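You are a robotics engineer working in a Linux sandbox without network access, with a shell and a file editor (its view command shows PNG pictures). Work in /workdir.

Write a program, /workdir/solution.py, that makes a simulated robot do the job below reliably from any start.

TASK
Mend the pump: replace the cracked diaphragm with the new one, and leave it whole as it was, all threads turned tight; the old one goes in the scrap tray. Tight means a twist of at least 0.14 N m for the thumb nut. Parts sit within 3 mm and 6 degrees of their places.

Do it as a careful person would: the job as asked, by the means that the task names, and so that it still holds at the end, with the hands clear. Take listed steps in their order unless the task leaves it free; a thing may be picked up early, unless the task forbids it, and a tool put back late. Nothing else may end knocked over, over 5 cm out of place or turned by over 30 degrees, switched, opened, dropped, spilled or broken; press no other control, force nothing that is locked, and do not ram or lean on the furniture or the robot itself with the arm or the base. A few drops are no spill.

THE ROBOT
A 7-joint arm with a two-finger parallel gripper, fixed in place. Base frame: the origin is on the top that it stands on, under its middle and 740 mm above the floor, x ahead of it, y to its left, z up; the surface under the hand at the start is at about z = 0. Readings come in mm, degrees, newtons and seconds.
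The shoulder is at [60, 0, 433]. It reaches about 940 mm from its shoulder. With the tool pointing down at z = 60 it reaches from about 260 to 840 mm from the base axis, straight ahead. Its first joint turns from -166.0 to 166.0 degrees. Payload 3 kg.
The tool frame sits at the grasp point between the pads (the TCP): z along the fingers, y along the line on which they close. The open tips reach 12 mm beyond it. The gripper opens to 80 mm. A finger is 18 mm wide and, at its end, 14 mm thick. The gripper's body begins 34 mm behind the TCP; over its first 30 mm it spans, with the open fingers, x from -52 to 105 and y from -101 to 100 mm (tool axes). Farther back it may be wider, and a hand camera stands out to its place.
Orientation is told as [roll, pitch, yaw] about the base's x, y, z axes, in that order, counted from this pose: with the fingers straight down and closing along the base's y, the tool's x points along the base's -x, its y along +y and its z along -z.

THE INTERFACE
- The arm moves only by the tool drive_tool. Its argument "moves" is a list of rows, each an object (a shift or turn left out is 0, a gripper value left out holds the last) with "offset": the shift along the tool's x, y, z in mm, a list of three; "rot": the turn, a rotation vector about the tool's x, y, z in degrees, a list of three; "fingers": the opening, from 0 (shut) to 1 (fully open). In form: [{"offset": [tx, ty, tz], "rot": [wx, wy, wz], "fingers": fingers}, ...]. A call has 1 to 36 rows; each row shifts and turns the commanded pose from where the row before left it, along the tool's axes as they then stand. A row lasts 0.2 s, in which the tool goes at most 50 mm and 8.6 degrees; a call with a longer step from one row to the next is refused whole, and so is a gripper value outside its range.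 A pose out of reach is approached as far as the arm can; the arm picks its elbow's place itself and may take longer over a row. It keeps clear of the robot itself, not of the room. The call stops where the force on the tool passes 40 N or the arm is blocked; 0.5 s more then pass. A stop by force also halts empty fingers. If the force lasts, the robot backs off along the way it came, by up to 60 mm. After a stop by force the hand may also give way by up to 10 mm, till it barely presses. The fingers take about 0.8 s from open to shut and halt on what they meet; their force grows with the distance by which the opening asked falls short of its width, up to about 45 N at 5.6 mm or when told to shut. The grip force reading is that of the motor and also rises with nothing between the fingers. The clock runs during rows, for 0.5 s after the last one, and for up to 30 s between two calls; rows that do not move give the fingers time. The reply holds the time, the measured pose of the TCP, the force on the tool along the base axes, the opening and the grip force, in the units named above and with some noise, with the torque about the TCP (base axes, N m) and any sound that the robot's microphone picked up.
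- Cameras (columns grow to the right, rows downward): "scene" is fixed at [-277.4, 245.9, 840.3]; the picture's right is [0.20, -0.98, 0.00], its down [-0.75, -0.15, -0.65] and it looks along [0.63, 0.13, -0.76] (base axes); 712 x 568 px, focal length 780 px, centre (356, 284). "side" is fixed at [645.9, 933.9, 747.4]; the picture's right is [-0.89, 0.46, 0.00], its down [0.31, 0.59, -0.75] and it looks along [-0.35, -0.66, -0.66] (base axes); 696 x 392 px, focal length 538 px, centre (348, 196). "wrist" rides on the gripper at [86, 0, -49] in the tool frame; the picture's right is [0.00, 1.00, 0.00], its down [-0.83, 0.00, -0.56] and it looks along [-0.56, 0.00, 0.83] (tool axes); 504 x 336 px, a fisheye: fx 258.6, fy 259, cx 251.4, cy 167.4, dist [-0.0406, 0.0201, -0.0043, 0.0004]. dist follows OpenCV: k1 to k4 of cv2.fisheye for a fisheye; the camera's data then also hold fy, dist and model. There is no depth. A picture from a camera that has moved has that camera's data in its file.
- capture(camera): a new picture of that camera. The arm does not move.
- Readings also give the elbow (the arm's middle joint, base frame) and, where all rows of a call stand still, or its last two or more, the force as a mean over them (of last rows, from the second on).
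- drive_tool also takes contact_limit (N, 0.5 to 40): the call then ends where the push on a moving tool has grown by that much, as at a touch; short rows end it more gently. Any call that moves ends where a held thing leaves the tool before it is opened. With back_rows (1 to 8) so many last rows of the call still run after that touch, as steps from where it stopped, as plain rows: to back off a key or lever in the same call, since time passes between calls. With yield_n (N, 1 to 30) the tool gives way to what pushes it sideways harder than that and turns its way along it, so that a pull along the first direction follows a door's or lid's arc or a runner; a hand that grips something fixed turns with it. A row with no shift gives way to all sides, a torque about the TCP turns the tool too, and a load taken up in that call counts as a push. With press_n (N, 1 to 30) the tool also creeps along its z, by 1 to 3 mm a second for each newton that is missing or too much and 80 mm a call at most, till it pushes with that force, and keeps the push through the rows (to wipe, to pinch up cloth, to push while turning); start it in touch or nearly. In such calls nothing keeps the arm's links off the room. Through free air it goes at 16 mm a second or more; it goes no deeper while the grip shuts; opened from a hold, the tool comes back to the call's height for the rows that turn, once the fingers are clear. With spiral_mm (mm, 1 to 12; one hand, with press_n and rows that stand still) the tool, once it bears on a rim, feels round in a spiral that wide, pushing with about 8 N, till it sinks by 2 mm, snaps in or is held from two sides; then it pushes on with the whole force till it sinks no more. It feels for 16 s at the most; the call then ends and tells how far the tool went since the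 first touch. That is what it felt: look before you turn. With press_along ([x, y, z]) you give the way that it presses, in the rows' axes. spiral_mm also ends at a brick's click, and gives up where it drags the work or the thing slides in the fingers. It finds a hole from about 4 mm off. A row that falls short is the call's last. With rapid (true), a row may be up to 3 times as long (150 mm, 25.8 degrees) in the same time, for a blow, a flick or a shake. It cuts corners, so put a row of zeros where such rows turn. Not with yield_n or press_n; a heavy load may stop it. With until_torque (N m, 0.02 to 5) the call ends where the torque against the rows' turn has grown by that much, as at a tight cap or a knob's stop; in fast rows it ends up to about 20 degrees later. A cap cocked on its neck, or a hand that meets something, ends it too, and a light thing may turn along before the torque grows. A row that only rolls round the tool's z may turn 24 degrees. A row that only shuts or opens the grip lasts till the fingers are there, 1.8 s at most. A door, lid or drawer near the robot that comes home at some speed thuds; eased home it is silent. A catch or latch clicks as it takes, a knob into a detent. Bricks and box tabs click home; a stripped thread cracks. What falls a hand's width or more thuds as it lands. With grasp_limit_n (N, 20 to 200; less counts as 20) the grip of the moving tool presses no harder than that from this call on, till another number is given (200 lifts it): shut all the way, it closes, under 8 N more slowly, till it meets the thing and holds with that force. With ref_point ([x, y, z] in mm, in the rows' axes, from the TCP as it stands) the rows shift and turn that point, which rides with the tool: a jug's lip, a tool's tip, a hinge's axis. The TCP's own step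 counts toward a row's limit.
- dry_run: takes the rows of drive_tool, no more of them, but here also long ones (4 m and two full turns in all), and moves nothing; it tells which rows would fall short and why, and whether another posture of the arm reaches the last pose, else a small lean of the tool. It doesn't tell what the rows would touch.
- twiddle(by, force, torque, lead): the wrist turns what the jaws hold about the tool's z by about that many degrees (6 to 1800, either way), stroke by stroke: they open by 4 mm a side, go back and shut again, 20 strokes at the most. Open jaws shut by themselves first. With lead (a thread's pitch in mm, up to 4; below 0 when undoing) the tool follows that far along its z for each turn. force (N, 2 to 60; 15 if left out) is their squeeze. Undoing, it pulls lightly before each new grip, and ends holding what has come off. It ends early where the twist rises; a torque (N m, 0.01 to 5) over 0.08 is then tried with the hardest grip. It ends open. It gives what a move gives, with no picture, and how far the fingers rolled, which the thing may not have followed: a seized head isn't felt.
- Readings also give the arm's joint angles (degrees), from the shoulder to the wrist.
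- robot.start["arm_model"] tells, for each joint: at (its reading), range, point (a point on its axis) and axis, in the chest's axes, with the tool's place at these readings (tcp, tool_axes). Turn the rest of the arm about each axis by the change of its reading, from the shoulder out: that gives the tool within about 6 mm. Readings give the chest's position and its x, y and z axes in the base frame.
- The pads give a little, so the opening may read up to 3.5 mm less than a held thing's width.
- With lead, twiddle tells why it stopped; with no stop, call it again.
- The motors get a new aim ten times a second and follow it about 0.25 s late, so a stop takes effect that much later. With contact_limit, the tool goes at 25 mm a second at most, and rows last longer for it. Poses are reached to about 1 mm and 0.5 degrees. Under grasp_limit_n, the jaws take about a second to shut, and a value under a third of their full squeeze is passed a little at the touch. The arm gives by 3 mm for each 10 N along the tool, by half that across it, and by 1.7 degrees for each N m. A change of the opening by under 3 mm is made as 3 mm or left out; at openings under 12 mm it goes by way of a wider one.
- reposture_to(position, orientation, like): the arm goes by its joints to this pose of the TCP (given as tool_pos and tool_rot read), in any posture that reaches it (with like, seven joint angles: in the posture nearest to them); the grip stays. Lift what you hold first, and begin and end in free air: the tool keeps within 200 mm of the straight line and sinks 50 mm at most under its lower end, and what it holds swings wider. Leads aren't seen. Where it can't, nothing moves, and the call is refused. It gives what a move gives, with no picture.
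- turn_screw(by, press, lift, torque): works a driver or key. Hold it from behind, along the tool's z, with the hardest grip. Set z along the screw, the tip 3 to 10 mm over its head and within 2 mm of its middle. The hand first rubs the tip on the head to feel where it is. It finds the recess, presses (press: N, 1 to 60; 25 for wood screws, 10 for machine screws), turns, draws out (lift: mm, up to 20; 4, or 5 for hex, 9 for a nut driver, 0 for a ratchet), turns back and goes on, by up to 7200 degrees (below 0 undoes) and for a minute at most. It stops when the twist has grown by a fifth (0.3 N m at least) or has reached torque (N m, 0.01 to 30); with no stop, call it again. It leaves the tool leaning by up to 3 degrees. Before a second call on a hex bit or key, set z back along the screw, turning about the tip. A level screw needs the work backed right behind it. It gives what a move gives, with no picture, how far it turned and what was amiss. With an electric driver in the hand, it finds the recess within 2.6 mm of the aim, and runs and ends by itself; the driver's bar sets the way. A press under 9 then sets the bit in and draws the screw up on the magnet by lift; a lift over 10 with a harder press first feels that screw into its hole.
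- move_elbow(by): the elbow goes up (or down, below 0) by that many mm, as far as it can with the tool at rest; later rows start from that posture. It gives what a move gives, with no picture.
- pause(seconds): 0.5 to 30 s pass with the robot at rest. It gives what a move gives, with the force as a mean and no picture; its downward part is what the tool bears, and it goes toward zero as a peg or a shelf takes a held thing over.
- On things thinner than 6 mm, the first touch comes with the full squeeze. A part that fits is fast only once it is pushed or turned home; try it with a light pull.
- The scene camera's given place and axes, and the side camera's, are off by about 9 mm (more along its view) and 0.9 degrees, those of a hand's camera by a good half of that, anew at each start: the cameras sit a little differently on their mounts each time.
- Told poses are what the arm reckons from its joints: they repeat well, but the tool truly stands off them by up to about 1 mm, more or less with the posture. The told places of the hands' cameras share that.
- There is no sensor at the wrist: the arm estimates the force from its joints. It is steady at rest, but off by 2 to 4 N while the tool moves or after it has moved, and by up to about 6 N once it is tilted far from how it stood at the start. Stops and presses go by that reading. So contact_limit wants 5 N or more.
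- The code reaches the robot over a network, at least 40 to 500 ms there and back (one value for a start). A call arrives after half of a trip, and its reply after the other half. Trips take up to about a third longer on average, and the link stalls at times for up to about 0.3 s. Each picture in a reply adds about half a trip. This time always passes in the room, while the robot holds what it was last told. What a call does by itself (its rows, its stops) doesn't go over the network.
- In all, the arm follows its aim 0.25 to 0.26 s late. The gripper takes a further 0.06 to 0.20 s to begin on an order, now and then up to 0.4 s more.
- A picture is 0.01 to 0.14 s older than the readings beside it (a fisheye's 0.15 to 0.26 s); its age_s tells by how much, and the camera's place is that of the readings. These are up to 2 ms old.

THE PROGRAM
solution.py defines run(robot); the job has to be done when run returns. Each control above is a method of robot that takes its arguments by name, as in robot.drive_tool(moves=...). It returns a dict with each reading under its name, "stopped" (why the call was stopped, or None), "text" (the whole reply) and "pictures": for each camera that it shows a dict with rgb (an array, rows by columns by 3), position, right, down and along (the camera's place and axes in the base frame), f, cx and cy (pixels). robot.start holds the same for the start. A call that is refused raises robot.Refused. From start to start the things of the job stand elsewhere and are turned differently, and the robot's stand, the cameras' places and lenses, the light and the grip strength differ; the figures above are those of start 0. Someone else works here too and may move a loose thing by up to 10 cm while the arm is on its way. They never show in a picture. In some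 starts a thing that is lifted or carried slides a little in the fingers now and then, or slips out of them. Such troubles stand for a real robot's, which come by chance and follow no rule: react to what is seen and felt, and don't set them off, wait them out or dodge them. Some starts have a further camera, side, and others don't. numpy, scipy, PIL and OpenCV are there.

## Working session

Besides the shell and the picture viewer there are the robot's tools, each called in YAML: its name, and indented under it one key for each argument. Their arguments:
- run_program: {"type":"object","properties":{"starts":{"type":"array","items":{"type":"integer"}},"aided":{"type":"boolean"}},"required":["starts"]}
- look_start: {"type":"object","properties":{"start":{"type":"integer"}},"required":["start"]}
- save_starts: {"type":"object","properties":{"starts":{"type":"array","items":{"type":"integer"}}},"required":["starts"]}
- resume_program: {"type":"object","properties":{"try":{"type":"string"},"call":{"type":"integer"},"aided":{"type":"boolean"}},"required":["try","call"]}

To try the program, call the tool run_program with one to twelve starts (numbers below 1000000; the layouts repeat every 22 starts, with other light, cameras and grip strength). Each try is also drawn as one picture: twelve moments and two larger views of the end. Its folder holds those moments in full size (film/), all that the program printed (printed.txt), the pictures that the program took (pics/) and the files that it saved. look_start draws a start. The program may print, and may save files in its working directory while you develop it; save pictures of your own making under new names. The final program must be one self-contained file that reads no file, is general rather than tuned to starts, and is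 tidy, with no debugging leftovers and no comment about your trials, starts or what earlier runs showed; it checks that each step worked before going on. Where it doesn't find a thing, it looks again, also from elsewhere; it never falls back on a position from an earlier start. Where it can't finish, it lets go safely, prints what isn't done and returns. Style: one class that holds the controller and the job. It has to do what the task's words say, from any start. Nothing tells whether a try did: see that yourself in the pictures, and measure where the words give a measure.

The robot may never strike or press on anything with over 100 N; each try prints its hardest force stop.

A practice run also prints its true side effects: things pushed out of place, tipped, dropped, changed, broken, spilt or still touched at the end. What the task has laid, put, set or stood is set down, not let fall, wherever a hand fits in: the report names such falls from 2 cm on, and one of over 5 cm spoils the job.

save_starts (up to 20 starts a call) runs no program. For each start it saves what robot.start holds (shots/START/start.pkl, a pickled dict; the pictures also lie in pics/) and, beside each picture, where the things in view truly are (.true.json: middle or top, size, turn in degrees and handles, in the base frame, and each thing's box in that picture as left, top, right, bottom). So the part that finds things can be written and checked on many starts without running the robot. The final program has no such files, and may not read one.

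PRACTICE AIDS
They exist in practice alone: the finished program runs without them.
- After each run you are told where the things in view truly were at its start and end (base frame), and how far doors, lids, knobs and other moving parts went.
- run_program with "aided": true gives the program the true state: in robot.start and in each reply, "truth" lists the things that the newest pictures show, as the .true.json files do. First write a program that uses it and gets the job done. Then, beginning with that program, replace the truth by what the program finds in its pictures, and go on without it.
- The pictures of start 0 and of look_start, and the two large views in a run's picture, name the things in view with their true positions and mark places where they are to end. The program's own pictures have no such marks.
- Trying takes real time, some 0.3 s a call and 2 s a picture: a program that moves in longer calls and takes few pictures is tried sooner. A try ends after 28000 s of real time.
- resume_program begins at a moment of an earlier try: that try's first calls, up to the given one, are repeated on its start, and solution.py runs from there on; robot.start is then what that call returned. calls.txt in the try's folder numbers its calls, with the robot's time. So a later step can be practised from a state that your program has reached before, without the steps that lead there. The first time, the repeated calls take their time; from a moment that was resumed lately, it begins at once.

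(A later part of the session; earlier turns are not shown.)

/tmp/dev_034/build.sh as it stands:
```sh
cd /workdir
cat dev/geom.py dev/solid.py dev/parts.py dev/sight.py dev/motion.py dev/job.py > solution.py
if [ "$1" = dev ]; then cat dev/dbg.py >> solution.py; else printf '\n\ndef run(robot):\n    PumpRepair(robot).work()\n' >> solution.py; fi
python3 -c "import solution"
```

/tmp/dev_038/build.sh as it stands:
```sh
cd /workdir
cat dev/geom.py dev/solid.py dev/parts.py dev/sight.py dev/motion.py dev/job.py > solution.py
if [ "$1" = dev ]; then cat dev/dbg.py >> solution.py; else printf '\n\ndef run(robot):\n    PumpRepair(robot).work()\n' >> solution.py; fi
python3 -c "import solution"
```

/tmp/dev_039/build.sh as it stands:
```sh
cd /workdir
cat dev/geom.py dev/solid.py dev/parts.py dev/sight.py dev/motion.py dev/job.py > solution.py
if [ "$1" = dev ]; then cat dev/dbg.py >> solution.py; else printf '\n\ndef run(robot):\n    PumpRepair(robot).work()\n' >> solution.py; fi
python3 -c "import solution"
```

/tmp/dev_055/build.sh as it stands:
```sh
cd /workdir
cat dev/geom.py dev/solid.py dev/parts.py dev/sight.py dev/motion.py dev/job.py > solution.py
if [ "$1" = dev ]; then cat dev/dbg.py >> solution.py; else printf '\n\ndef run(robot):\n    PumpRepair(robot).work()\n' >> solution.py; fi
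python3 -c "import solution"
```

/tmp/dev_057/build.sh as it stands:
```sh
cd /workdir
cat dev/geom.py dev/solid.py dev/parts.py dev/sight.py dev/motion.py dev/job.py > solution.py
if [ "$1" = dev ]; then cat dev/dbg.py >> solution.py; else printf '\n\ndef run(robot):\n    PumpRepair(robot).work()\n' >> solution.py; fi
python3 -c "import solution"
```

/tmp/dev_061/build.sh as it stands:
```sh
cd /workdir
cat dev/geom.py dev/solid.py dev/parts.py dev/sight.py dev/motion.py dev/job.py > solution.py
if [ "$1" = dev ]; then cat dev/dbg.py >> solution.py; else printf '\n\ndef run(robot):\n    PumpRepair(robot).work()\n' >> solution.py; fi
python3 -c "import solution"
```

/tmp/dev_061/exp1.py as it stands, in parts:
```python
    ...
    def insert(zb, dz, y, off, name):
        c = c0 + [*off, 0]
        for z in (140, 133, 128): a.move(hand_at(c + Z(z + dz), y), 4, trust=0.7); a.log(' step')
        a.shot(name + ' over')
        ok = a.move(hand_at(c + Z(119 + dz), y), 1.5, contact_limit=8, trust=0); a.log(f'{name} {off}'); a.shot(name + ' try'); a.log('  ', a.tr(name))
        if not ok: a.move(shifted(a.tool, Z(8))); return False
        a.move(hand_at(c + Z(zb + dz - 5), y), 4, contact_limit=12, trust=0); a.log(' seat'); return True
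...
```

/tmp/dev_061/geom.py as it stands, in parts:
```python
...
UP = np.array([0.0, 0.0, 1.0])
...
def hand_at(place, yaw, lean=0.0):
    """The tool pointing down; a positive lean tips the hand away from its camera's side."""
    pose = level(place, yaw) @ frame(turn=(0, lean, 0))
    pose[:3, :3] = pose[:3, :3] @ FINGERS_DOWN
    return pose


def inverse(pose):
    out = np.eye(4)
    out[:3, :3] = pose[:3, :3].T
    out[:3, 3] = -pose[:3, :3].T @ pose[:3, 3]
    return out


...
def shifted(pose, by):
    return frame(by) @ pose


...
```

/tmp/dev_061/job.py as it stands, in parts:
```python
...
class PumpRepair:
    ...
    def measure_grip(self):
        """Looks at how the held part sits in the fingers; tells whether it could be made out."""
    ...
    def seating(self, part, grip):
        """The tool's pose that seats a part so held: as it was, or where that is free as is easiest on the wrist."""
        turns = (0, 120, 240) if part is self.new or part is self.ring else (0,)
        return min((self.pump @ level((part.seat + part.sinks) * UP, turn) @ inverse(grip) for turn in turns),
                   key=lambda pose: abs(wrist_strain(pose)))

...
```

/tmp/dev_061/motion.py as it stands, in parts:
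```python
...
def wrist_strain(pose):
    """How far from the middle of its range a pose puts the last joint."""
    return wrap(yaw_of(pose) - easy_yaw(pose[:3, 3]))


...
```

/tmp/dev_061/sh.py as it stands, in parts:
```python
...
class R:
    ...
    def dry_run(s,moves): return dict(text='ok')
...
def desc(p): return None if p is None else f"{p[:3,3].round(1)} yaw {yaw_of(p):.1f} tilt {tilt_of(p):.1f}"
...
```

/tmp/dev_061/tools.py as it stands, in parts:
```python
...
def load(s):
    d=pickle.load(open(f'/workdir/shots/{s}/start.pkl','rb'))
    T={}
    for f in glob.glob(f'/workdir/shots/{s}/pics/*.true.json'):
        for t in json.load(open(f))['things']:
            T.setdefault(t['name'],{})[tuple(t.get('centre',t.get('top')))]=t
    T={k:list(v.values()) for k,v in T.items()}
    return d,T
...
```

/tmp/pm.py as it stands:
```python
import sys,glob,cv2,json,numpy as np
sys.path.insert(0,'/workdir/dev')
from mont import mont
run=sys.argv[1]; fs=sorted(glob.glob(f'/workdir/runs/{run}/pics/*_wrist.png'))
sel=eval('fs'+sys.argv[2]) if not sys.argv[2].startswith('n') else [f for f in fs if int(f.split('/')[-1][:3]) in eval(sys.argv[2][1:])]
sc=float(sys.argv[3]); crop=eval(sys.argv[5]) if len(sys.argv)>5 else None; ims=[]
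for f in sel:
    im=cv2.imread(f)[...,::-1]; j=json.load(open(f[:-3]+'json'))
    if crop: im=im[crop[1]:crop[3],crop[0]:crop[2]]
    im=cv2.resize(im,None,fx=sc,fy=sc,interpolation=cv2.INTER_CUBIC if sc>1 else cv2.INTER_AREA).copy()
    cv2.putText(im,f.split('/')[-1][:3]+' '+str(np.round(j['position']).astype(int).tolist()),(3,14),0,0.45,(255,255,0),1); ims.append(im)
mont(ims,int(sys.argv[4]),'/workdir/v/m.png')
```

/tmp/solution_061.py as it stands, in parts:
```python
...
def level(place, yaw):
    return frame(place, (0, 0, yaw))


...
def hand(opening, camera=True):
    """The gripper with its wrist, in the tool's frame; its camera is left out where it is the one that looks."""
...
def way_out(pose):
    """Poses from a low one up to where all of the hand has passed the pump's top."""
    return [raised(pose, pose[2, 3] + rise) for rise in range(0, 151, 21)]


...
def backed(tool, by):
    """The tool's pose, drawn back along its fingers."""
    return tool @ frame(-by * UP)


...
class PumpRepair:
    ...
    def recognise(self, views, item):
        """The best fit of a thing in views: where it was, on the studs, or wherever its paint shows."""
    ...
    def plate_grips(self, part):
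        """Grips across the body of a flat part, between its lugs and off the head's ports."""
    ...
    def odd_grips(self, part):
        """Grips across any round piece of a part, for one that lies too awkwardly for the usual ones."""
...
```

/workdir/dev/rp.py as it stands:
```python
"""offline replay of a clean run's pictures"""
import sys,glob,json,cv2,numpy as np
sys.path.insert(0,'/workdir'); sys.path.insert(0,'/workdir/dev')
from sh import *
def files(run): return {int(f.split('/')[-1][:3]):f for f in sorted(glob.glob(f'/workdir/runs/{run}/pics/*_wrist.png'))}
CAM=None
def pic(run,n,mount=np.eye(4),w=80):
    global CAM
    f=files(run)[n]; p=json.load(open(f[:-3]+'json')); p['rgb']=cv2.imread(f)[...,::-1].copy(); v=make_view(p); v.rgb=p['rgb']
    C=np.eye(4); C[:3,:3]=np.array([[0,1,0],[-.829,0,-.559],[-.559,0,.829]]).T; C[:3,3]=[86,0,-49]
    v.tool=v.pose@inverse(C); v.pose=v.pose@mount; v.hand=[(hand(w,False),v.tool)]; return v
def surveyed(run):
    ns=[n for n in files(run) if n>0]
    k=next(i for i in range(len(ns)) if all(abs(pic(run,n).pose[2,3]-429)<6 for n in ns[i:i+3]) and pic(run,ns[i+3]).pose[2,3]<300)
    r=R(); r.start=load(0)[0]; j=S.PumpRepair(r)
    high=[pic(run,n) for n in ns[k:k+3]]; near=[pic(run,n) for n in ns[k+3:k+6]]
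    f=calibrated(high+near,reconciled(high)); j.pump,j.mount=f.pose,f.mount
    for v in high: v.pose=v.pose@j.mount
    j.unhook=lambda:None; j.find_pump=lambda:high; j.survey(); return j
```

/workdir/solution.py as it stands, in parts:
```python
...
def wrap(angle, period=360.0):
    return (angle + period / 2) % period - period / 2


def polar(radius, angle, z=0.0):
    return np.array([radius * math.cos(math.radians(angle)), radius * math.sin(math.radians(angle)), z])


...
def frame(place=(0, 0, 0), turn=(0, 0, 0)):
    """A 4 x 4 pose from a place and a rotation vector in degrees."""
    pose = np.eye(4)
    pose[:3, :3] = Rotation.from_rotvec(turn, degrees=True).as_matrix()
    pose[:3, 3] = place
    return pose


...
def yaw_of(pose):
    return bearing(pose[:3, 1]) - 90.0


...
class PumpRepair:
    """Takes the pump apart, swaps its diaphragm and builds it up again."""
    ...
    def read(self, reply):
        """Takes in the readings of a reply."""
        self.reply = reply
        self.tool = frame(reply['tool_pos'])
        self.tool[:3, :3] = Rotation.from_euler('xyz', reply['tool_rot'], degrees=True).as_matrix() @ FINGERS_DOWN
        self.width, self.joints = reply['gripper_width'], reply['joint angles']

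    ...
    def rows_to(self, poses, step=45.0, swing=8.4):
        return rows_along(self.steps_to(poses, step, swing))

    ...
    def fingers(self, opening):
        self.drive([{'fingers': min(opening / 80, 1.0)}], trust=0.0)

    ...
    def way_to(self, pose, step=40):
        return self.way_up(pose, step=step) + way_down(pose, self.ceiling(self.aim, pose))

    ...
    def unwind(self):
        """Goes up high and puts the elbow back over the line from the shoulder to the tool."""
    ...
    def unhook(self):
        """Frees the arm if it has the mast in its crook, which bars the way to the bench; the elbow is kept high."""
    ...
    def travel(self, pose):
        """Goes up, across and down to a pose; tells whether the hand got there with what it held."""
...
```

View /workdir/v/m.png

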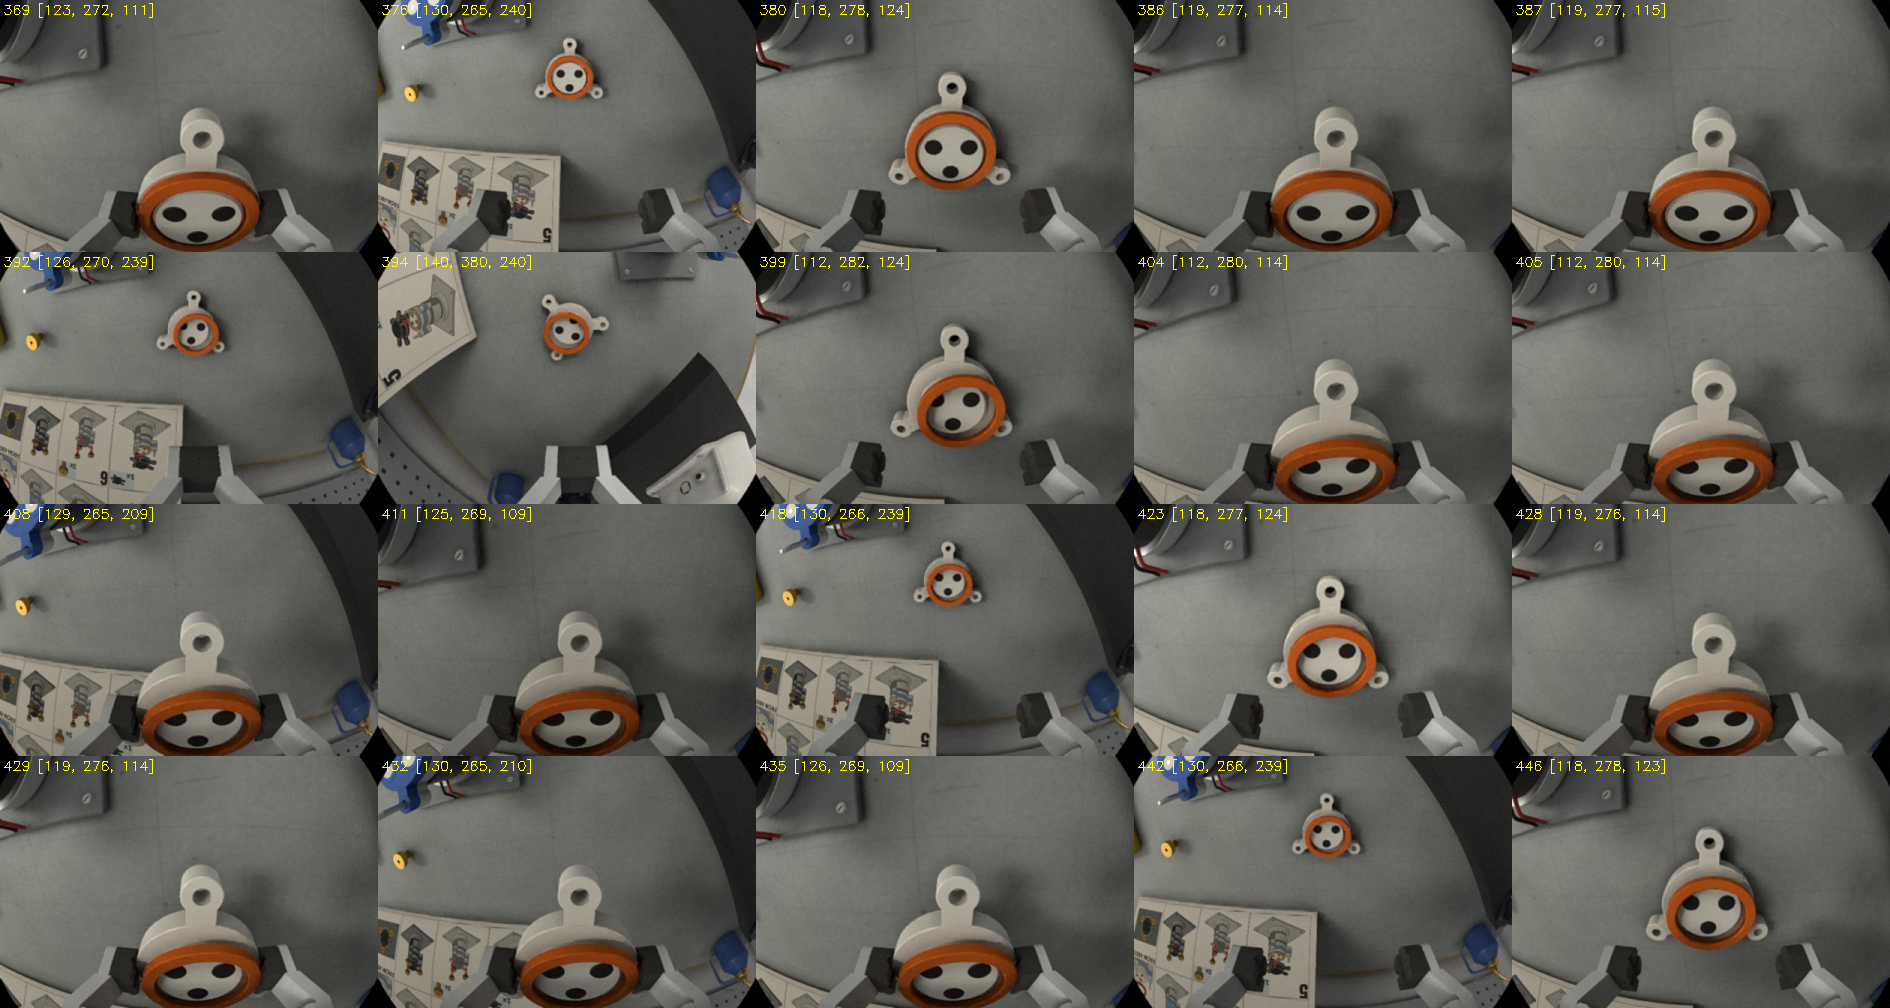

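```bash
cd /workdir; cat > /tmp/a.py <<'E'
import sys; sys.path.insert(0,'/workdir/dev')
from rp import *
run='061_start263'; j=surveyed(run); print(desc(j.pump),desc(j.leaflet.pose),desc(j.tray.pose), j.mount[:3,3])
for n in (184,188,191,198,200,204,254,256,261,266,267,270,273,281,285,290,291):
    v=pic(run,n,j.mount,56); print(n,desc(v.tool), 'strain',round(wrist_strain(v.tool)))
j.new.pose=shifted(j.pump,80*UP); j.old.pose=None; j.head.pose=None
for nut in j.nuts: nut.pose=None
for n in (184,266,290,314,338,362):
    v=pic(run,n,j.mount,56); j.tool=j.aim=v.tool; j.width=56; j.held=j.valve; j.look=lambda:v
    j.grip=inverse(hand_at(14.2*UP,30))
    seen=j.measure_grip(); t=j.seating(j.valve,j.grip); print(n,seen,desc(j.grip),'seat',desc(t),wrist_strain(t))
E
python3 /tmp/a.py;  python3 /tmp/pm.py 061_start263 'n[173,175,179,184,188,191,254,256,261,266,267,273]' 0.8 4
```

```text
[236.9 328.2   0. ] yaw 45.0 tilt 0.0 [147.  573.5   0. ] yaw 40.7 tilt 0.0 [414.2 578.6   0. ] yaw 48.7 tilt 0.0 [-4.27  1.59 11.77]
184 [236.8 328.1 145.5] yaw 74.8 tilt 179.8 strain -32
188 [ 70.8 328.  151.2] yaw -227.1 tilt 179.5 strain 0
191 [ 72.1 327.7  46.1] yaw -226.8 tilt 179.9 strain 0
198 [ 70.8 327.1 190.7] yaw -226.8 tilt 179.9 strain 0
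200 [237.  327.4 190.2] yaw -226.8 tilt 179.5 strain 27
204 [236.7 327.8 139.6] yaw 74.9 tilt 179.7 strain -32
254 [236.6 327.8 165.8] yaw -193.1 tilt 179.6 strain 60
256 [ 71.3 326.9 190.2] yaw -193.5 tilt 179.9 strain 34
261 [ 65.1 332.6  60.7] yaw -226.6 tilt 170.1 strain -1
266 [ 67.3 332.1  50.8] yaw -226.2 tilt 170.1 strain 0
267 [ 67.2 332.1  50.8] yaw -226.2 tilt 170.1 strain 0
270 [ 71.1 328.3 159.1] yaw -226.9 tilt 179.7 strain 0
273 [ 71.5 328.2  46.5] yaw -226.5 tilt 170.7 strain 1
281 [ 71.2 329.  190.7] yaw -226.9 tilt 179.6 strain 0
285 [ 66.1 333.7  61.2] yaw -227.0 tilt 170.3 strain -1
290 [ 67.2 332.2  51.3] yaw -227.5 tilt 170.4 strain -1
291 [ 67.2 332.2  51.3] yaw -227.5 tilt 170.4 strain -1
184 True [-0.8  0.1 14. ] yaw 30.2 tilt 179.8 seat [236.7 327.4 106. ] yaw 75.1 tilt 179.8 -31.501224244207435
266 True [-2.7  0.1 14.8] yaw 30.1 tilt 170.8 seat [236.8 328.  107. ] yaw 75.4 tilt 170.8 -31.297192027674726
290 True [-3.1 -0.  15.5] yaw 29.7 tilt 170.9 seat [236.6 327.7 107.8] yaw 75.1 tilt 170.9 -31.620540078643046
314 True [-3.4  0.  15.8] yaw 29.7 tilt 171.0 seat [236.6 327.4 108.1] yaw 75.0 tilt 171.0 -31.67837333688098
338 True [-3.  -0.  15.9] yaw 29.6 tilt 170.7 seat [236.7 327.9 108.1] yaw 74.9 tilt 170.7 -31.77706031401692
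362 True [-3.2  0.2 15.8] yaw 29.6 tilt 170.4 seat [237.  327.7 108.1] yaw 75.0 tilt 170.4 -31.675501123755254
```

View /workdir/v/m.png

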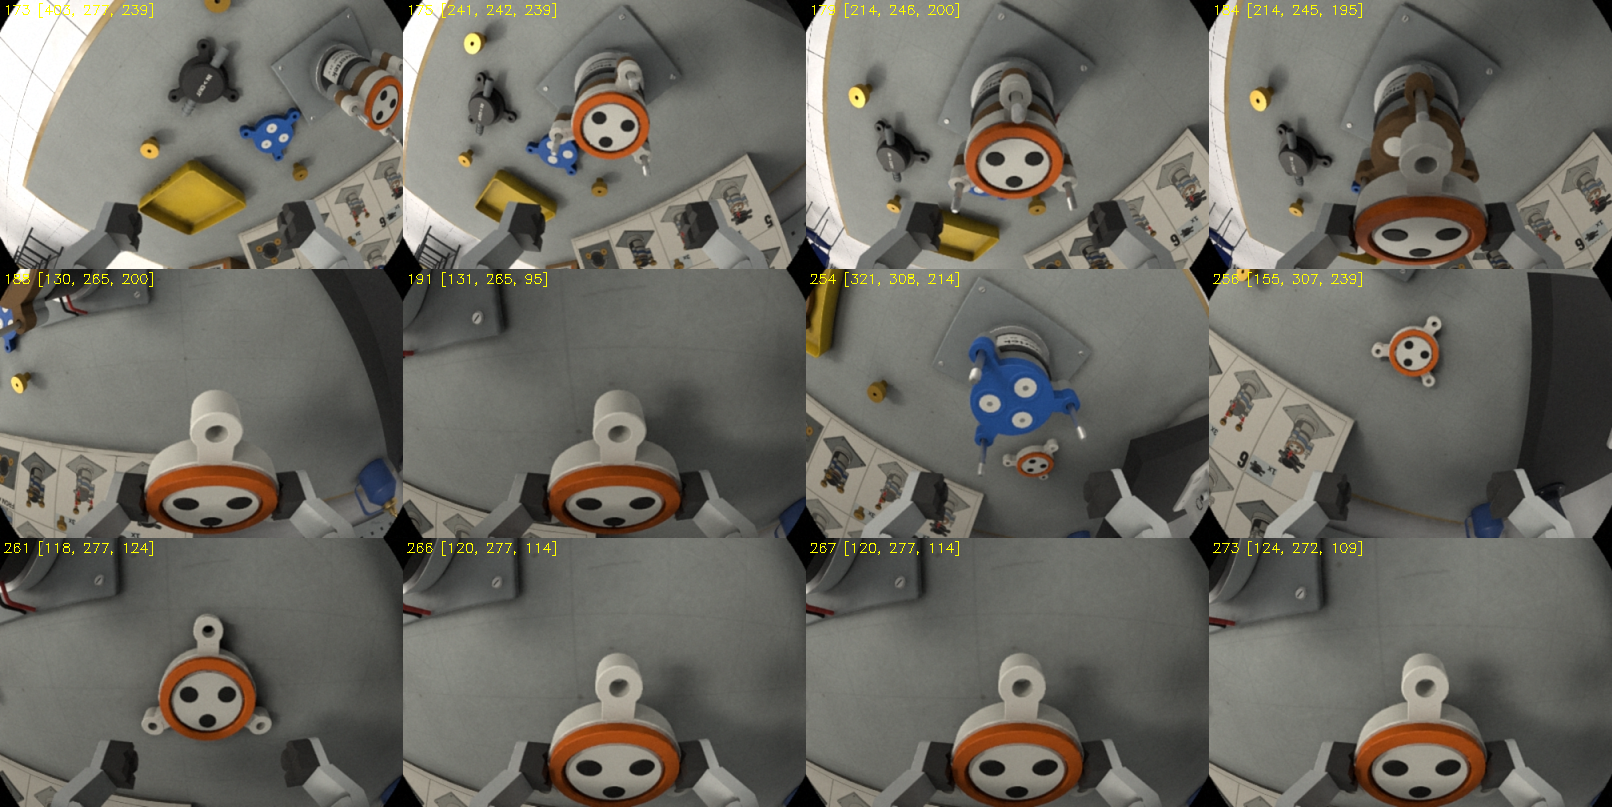

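```bash
cd /workdir
cat > /tmp/a.py <<'E'
import sys; sys.path.insert(0,'/workdir/dev')
from rp import *
run='061_start262'; j=surveyed(run); print(desc(j.pump),desc(j.leaflet.pose),desc(j.tray.pose), j.mount[:3,3])
print(j.walls[::10])
j.old.pose=None; j.head.pose=level((127,341,0),93); j.valve.pose=level((148,648,0),96)
for nut,p in zip(j.nuts,[(34,658),(212,394),(225,588)]): nut.pose=level((*p,0),0)
j.new.pose=None
vs=[pic(run,n,j.mount,70) for n in (245,247)]
f=j.recognise(vs,j.new); print(f.score,desc(f.pose)); j.new.pose=f.pose; part=j.new
out=[]
for name,G in (('plate',j.plate_grips(part)),('odd',j.odd_grips(part))):
  for tool,opening,cost in G:
    st=wrist_strain(tool)
    approach=[backed(tool,by) for by in (0,12,26)]+way_out(backed(tool,45))
    room=j.room(approach,hand(round(opening)),part)
    if name=='plate': print(name,desc(tool),'z',tool[:3,2].round(2),'strain %.0f room %.1f cost %.0f'%(st,room,cost))
    if abs(st)<150 and room>.5: out.append((name,tool))
print(len(out))
import pickle; pickle.dump(out,open('/tmp/grips262.pkl','wb'))
E
python3 /tmp/a.py
```

```text
[ 84.6 499.3   0. ] yaw -270.0 tilt 0.0 [-129.3  487.9    0. ] yaw -263.1 tilt 0.0 [ 36.3 801.7  -0. ] yaw -267.1 tilt 0.0 [ 0.93 -2.39  9.24]
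[1000. 1000. 1000. 1000. 1000. 1000. 1000. 1000. 1000. 1000. 1000. 1000. 1000. 1000. 1000. 1000. 1000. 1000. 1000. 1000. 1000. 1000. 1000. 1000. 1000. 1000.
 1000. 1000. 1000. 1000. 1000. 1000. 1000. 1000. 1000. 1000.]
0.9081126231985356 [-45.1 266.6   0. ] yaw 14.9 tilt 0.0
plate [-45.1 266.6  14.2] yaw 44.9 tilt 180.0 z [ 0.  0. -1.] strain -112 room -5.2 cost 0
plate [-45.1 266.6  15.8] yaw 44.9 tilt 170.0 z [-0.12 -0.12 -0.98] strain -112 room -0.9 cost 7
plate [-45.1 266.6  15.8] yaw 44.9 tilt 170.0 z [ 0.12  0.12 -0.98] strain -112 room -4.7 cost 7
plate [-45.1 266.6  17.3] yaw 44.9 tilt 160.0 z [-0.24 -0.24 -0.94] strain -112 room 5.9 cost 14
plate [-45.1 266.6  17.3] yaw 44.9 tilt 160.0 z [ 0.24  0.24 -0.94] strain -112 room -5.5 cost 14
plate [-45.1 266.6  18.7] yaw 44.9 tilt 150.0 z [-0.35 -0.35 -0.87] strain -112 room 6.8 cost 21
plate [-45.1 266.6  14.2] yaw -255.1 tilt 180.0 z [ 0.  0. -1.] strain -52 room -3.9 cost 3
plate [-45.1 266.6  15.8] yaw -255.1 tilt 170.0 z [ 0.04 -0.17 -0.98] strain -52 room -9.7 cost 10
plate [-45.1 266.6  15.8] yaw -255.1 tilt 170.0 z [-0.04  0.17 -0.98] strain -52 room 1.7 cost 10
plate [-45.1 266.6  17.3] yaw -255.1 tilt 160.0 z [ 0.09 -0.33 -0.94] strain -52 room -17.3 cost 17
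plate [-45.1 266.6  17.3] yaw -255.1 tilt 160.0 z [-0.09  0.33 -0.94] strain -52 room 5.9 cost 17
plate [-45.1 266.6  18.7] yaw -255.1 tilt 150.0 z [ 0.13 -0.48 -0.87] strain -52 room -17.3 cost 24
plate [-45.1 266.6  14.2] yaw -195.1 tilt 180.0 z [ 0.  0. -1.] strain 8 room 5.2 cost 0
plate [-45.1 266.6  15.8] yaw -195.1 tilt 170.0 z [ 0.17 -0.05 -0.98] strain 8 room 5.4 cost 7
plate [-45.1 266.6  15.8] yaw -195.1 tilt 170.0 z [-0.17  0.05 -0.98] strain 8 room 5.4 cost 7
plate [-45.1 266.6  17.3] yaw -195.1 tilt 160.0 z [ 0.33 -0.09 -0.94] strain 8 room 5.9 cost 14
plate [-45.1 266.6  17.3] yaw -195.1 tilt 160.0 z [-0.33  0.09 -0.94] strain 8 room 5.9 cost 14
plate [-45.1 266.6  18.7] yaw -195.1 tilt 150.0 z [ 0.48 -0.13 -0.87] strain 8 room -8.9 cost 21
plate [-45.1 266.6  14.2] yaw -135.1 tilt 180.0 z [ 0.  0. -1.] strain 68 room -5.2 cost 3
plate [-45.1 266.6  15.8] yaw -135.1 tilt 170.0 z [ 0.12  0.12 -0.98] strain 68 room -4.7 cost 10
plate [-45.1 266.6  15.8] yaw -135.1 tilt 170.0 z [-0.12 -0.12 -0.98] strain 68 room -0.9 cost 10
plate [-45.1 266.6  17.3] yaw -135.1 tilt 160.0 z [ 0.24  0.24 -0.94] strain 68 room -5.5 cost 17
plate [-45.1 266.6  17.3] yaw -135.1 tilt 160.0 z [-0.24 -0.24 -0.94] strain 68 room 5.9 cost 17
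plate [-45.1 266.6  18.7] yaw -135.1 tilt 150.0 z [ 0.35  0.35 -0.87] strain 68 room -6.7 cost 24
plate [-45.1 266.6  14.2] yaw -75.1 tilt 180.0 z [ 0.  0. -1.] strain 128 room -3.9 cost 0
plate [-45.1 266.6  15.8] yaw -75.1 tilt 170.0 z [-0.04  0.17 -0.98] strain 128 room 1.7 cost 7
plate [-45.1 266.6  15.8] yaw -75.1 tilt 170.0 z [ 0.04 -0.17 -0.98] strain 128 room -9.7 cost 7
plate [-45.1 266.6  17.3] yaw -75.1 tilt 160.0 z [-0.09  0.33 -0.94] strain 128 room 5.9 cost 14
plate [-45.1 266.6  17.3] yaw -75.1 tilt 160.0 z [ 0.09 -0.33 -0.94] strain 128 room -17.3 cost 14
plate [-45.1 266.6  18.7] yaw -75.1 tilt 150.0 z [-0.13  0.48 -0.87] strain 128 room 6.5 cost 21
plate [-45.1 266.6  14.2] yaw -15.1 tilt 180.0 z [ 0.  0. -1.] strain -172 room -4.9 cost 3
plate [-45.1 266.6  15.8] yaw -15.1 tilt 170.0 z [-0.17  0.05 -0.98] strain -172 room -5.1 cost 10
plate [-45.1 266.6  15.8] yaw -15.1 tilt 170.0 z [ 0.17 -0.05 -0.98] strain -172 room -5.1 cost 10
plate [-45.1 266.6  17.3] yaw -15.1 tilt 160.0 z [-0.33  0.09 -0.94] strain -172 room 5.9 cost 17
plate [-45.1 266.6  17.3] yaw -15.1 tilt 160.0 z [ 0.33 -0.09 -0.94] strain -172 room -5.0 cost 17
plate [-45.1 266.6  18.7] yaw -15.1 tilt 150.0 z [-0.48  0.13 -0.87] strain -172 room 6.8 cost 24
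43
```

```bash
cd /workdir; sh dev/build.sh; python3 - <<'E'
import pickle
G=pickle.load(open('/tmp/grips262.pkl','rb'))
s=open('solution.py').read()
s=s[:s.index('def run(robot):')]+'G='+repr([(n,t.round(5).tolist()) for n,t in G])+'''
def run(robot):
    j=PumpRepair(robot); j.unhook(); f=open('log.txt','w')
    j.pump=level((84,499,0),90)
    j.travel(hand_at((40,400,380),130)); j.unwind(); j.travel(hand_at((-45,285,190),165)); j.fingers(70)
    print(j.tool[:3,3],j.joints,file=f)
    def ask(tag,t):
        rows=j.rows_to(j.way_to(t),150,40)
        print(tag,t[:3,3].round(),'yaw %.0f'%wrap(yaw_of(t)),t[:3,2].round(2),len(rows),robot.dry_run(moves=rows)['text'][:260].replace('\\n',' '),file=f,flush=True)
    for n,t in G:
        t=np.array(t); t[:3,:3]=Rotation.from_matrix(t[:3,:3]).as_matrix(); ask(n,t)
    for x,y in ((-45,267),(-45,290),(-45,310),(0,267),(40,267),(100,267)):
        for yaw in (165,180,135):
            ask('flat',hand_at((x,y,14),yaw))
    for yaw in (180,165,135,105,90,45,0,225,270):
        for lean in (15,30,45):
            for way in (90,45):
                ask(f'lean{lean} way{way}',frame((-45,267,22),polar(lean,way+90))@hand_at((0,0,0),yaw))
'''
open('solution.py','w').write(s)
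E
python3 -c "import solution"
```

```text
(no output)
```

run_program:
  starts: [262]
  aided: true

```text
start 262: the program ran to its end; ended at 48 s after 123 calls; force stops 0; side effects: none; picture: runs/062_start262/film.png
truly, at the start (base frame, mm): new diaphragm middle [12.0, 347.0, 6.0], turned 13.0 degrees; valve plate middle [75.0, 500.0, 100.0], turned 90.0 degrees; pump head middle [75.0, 500.0, 121.0], turned 90.0 degrees; thumb nut middle [45.0, 500.0, 131.0], turned 90.0 degrees; thumb nut middle [105.0, 465.0, 131.0], turned 90.0 degrees; thumb nut middle [105.0, 535.0, 131.0], turned 90.0 degrees; cracked diaphragm middle [75.0, 500.0, 86.0], turned 90.0 degrees; scrap top [35.0, 800.0, 4.0], turned 93.0 degrees; leaflet middle [-222.0, 478.0, 133.0], turned 97.0 degrees
truly, at the end (base frame, mm): new diaphragm middle [12.0, 347.0, 6.0], turned 13.0 degrees; valve plate middle [75.0, 500.0, 100.0], turned 90.0 degrees; seal ring middle [85.0, 500.0, 107.0], turned 90.0 degrees; pump head middle [75.0, 500.0, 121.0], turned 90.0 degrees; thumb nut middle [45.0, 500.0, 131.0], turned 90.0 degrees; thumb nut middle [105.0, 465.0, 131.0], turned 90.0 degrees; thumb nut middle [105.0, 535.0, 131.0], turned 90.0 degrees; cracked diaphragm middle [75.0, 500.0, 86.0], turned 90.0 degrees; scrap top [35.0, 800.0, 4.0], turned 93.0 degrees; leaflet middle [-222.0, 478.0, 133.0], turned 97.0 degrees; oil can middle [-270.0, -20.0, 93.0], turned 107.0 degrees
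```

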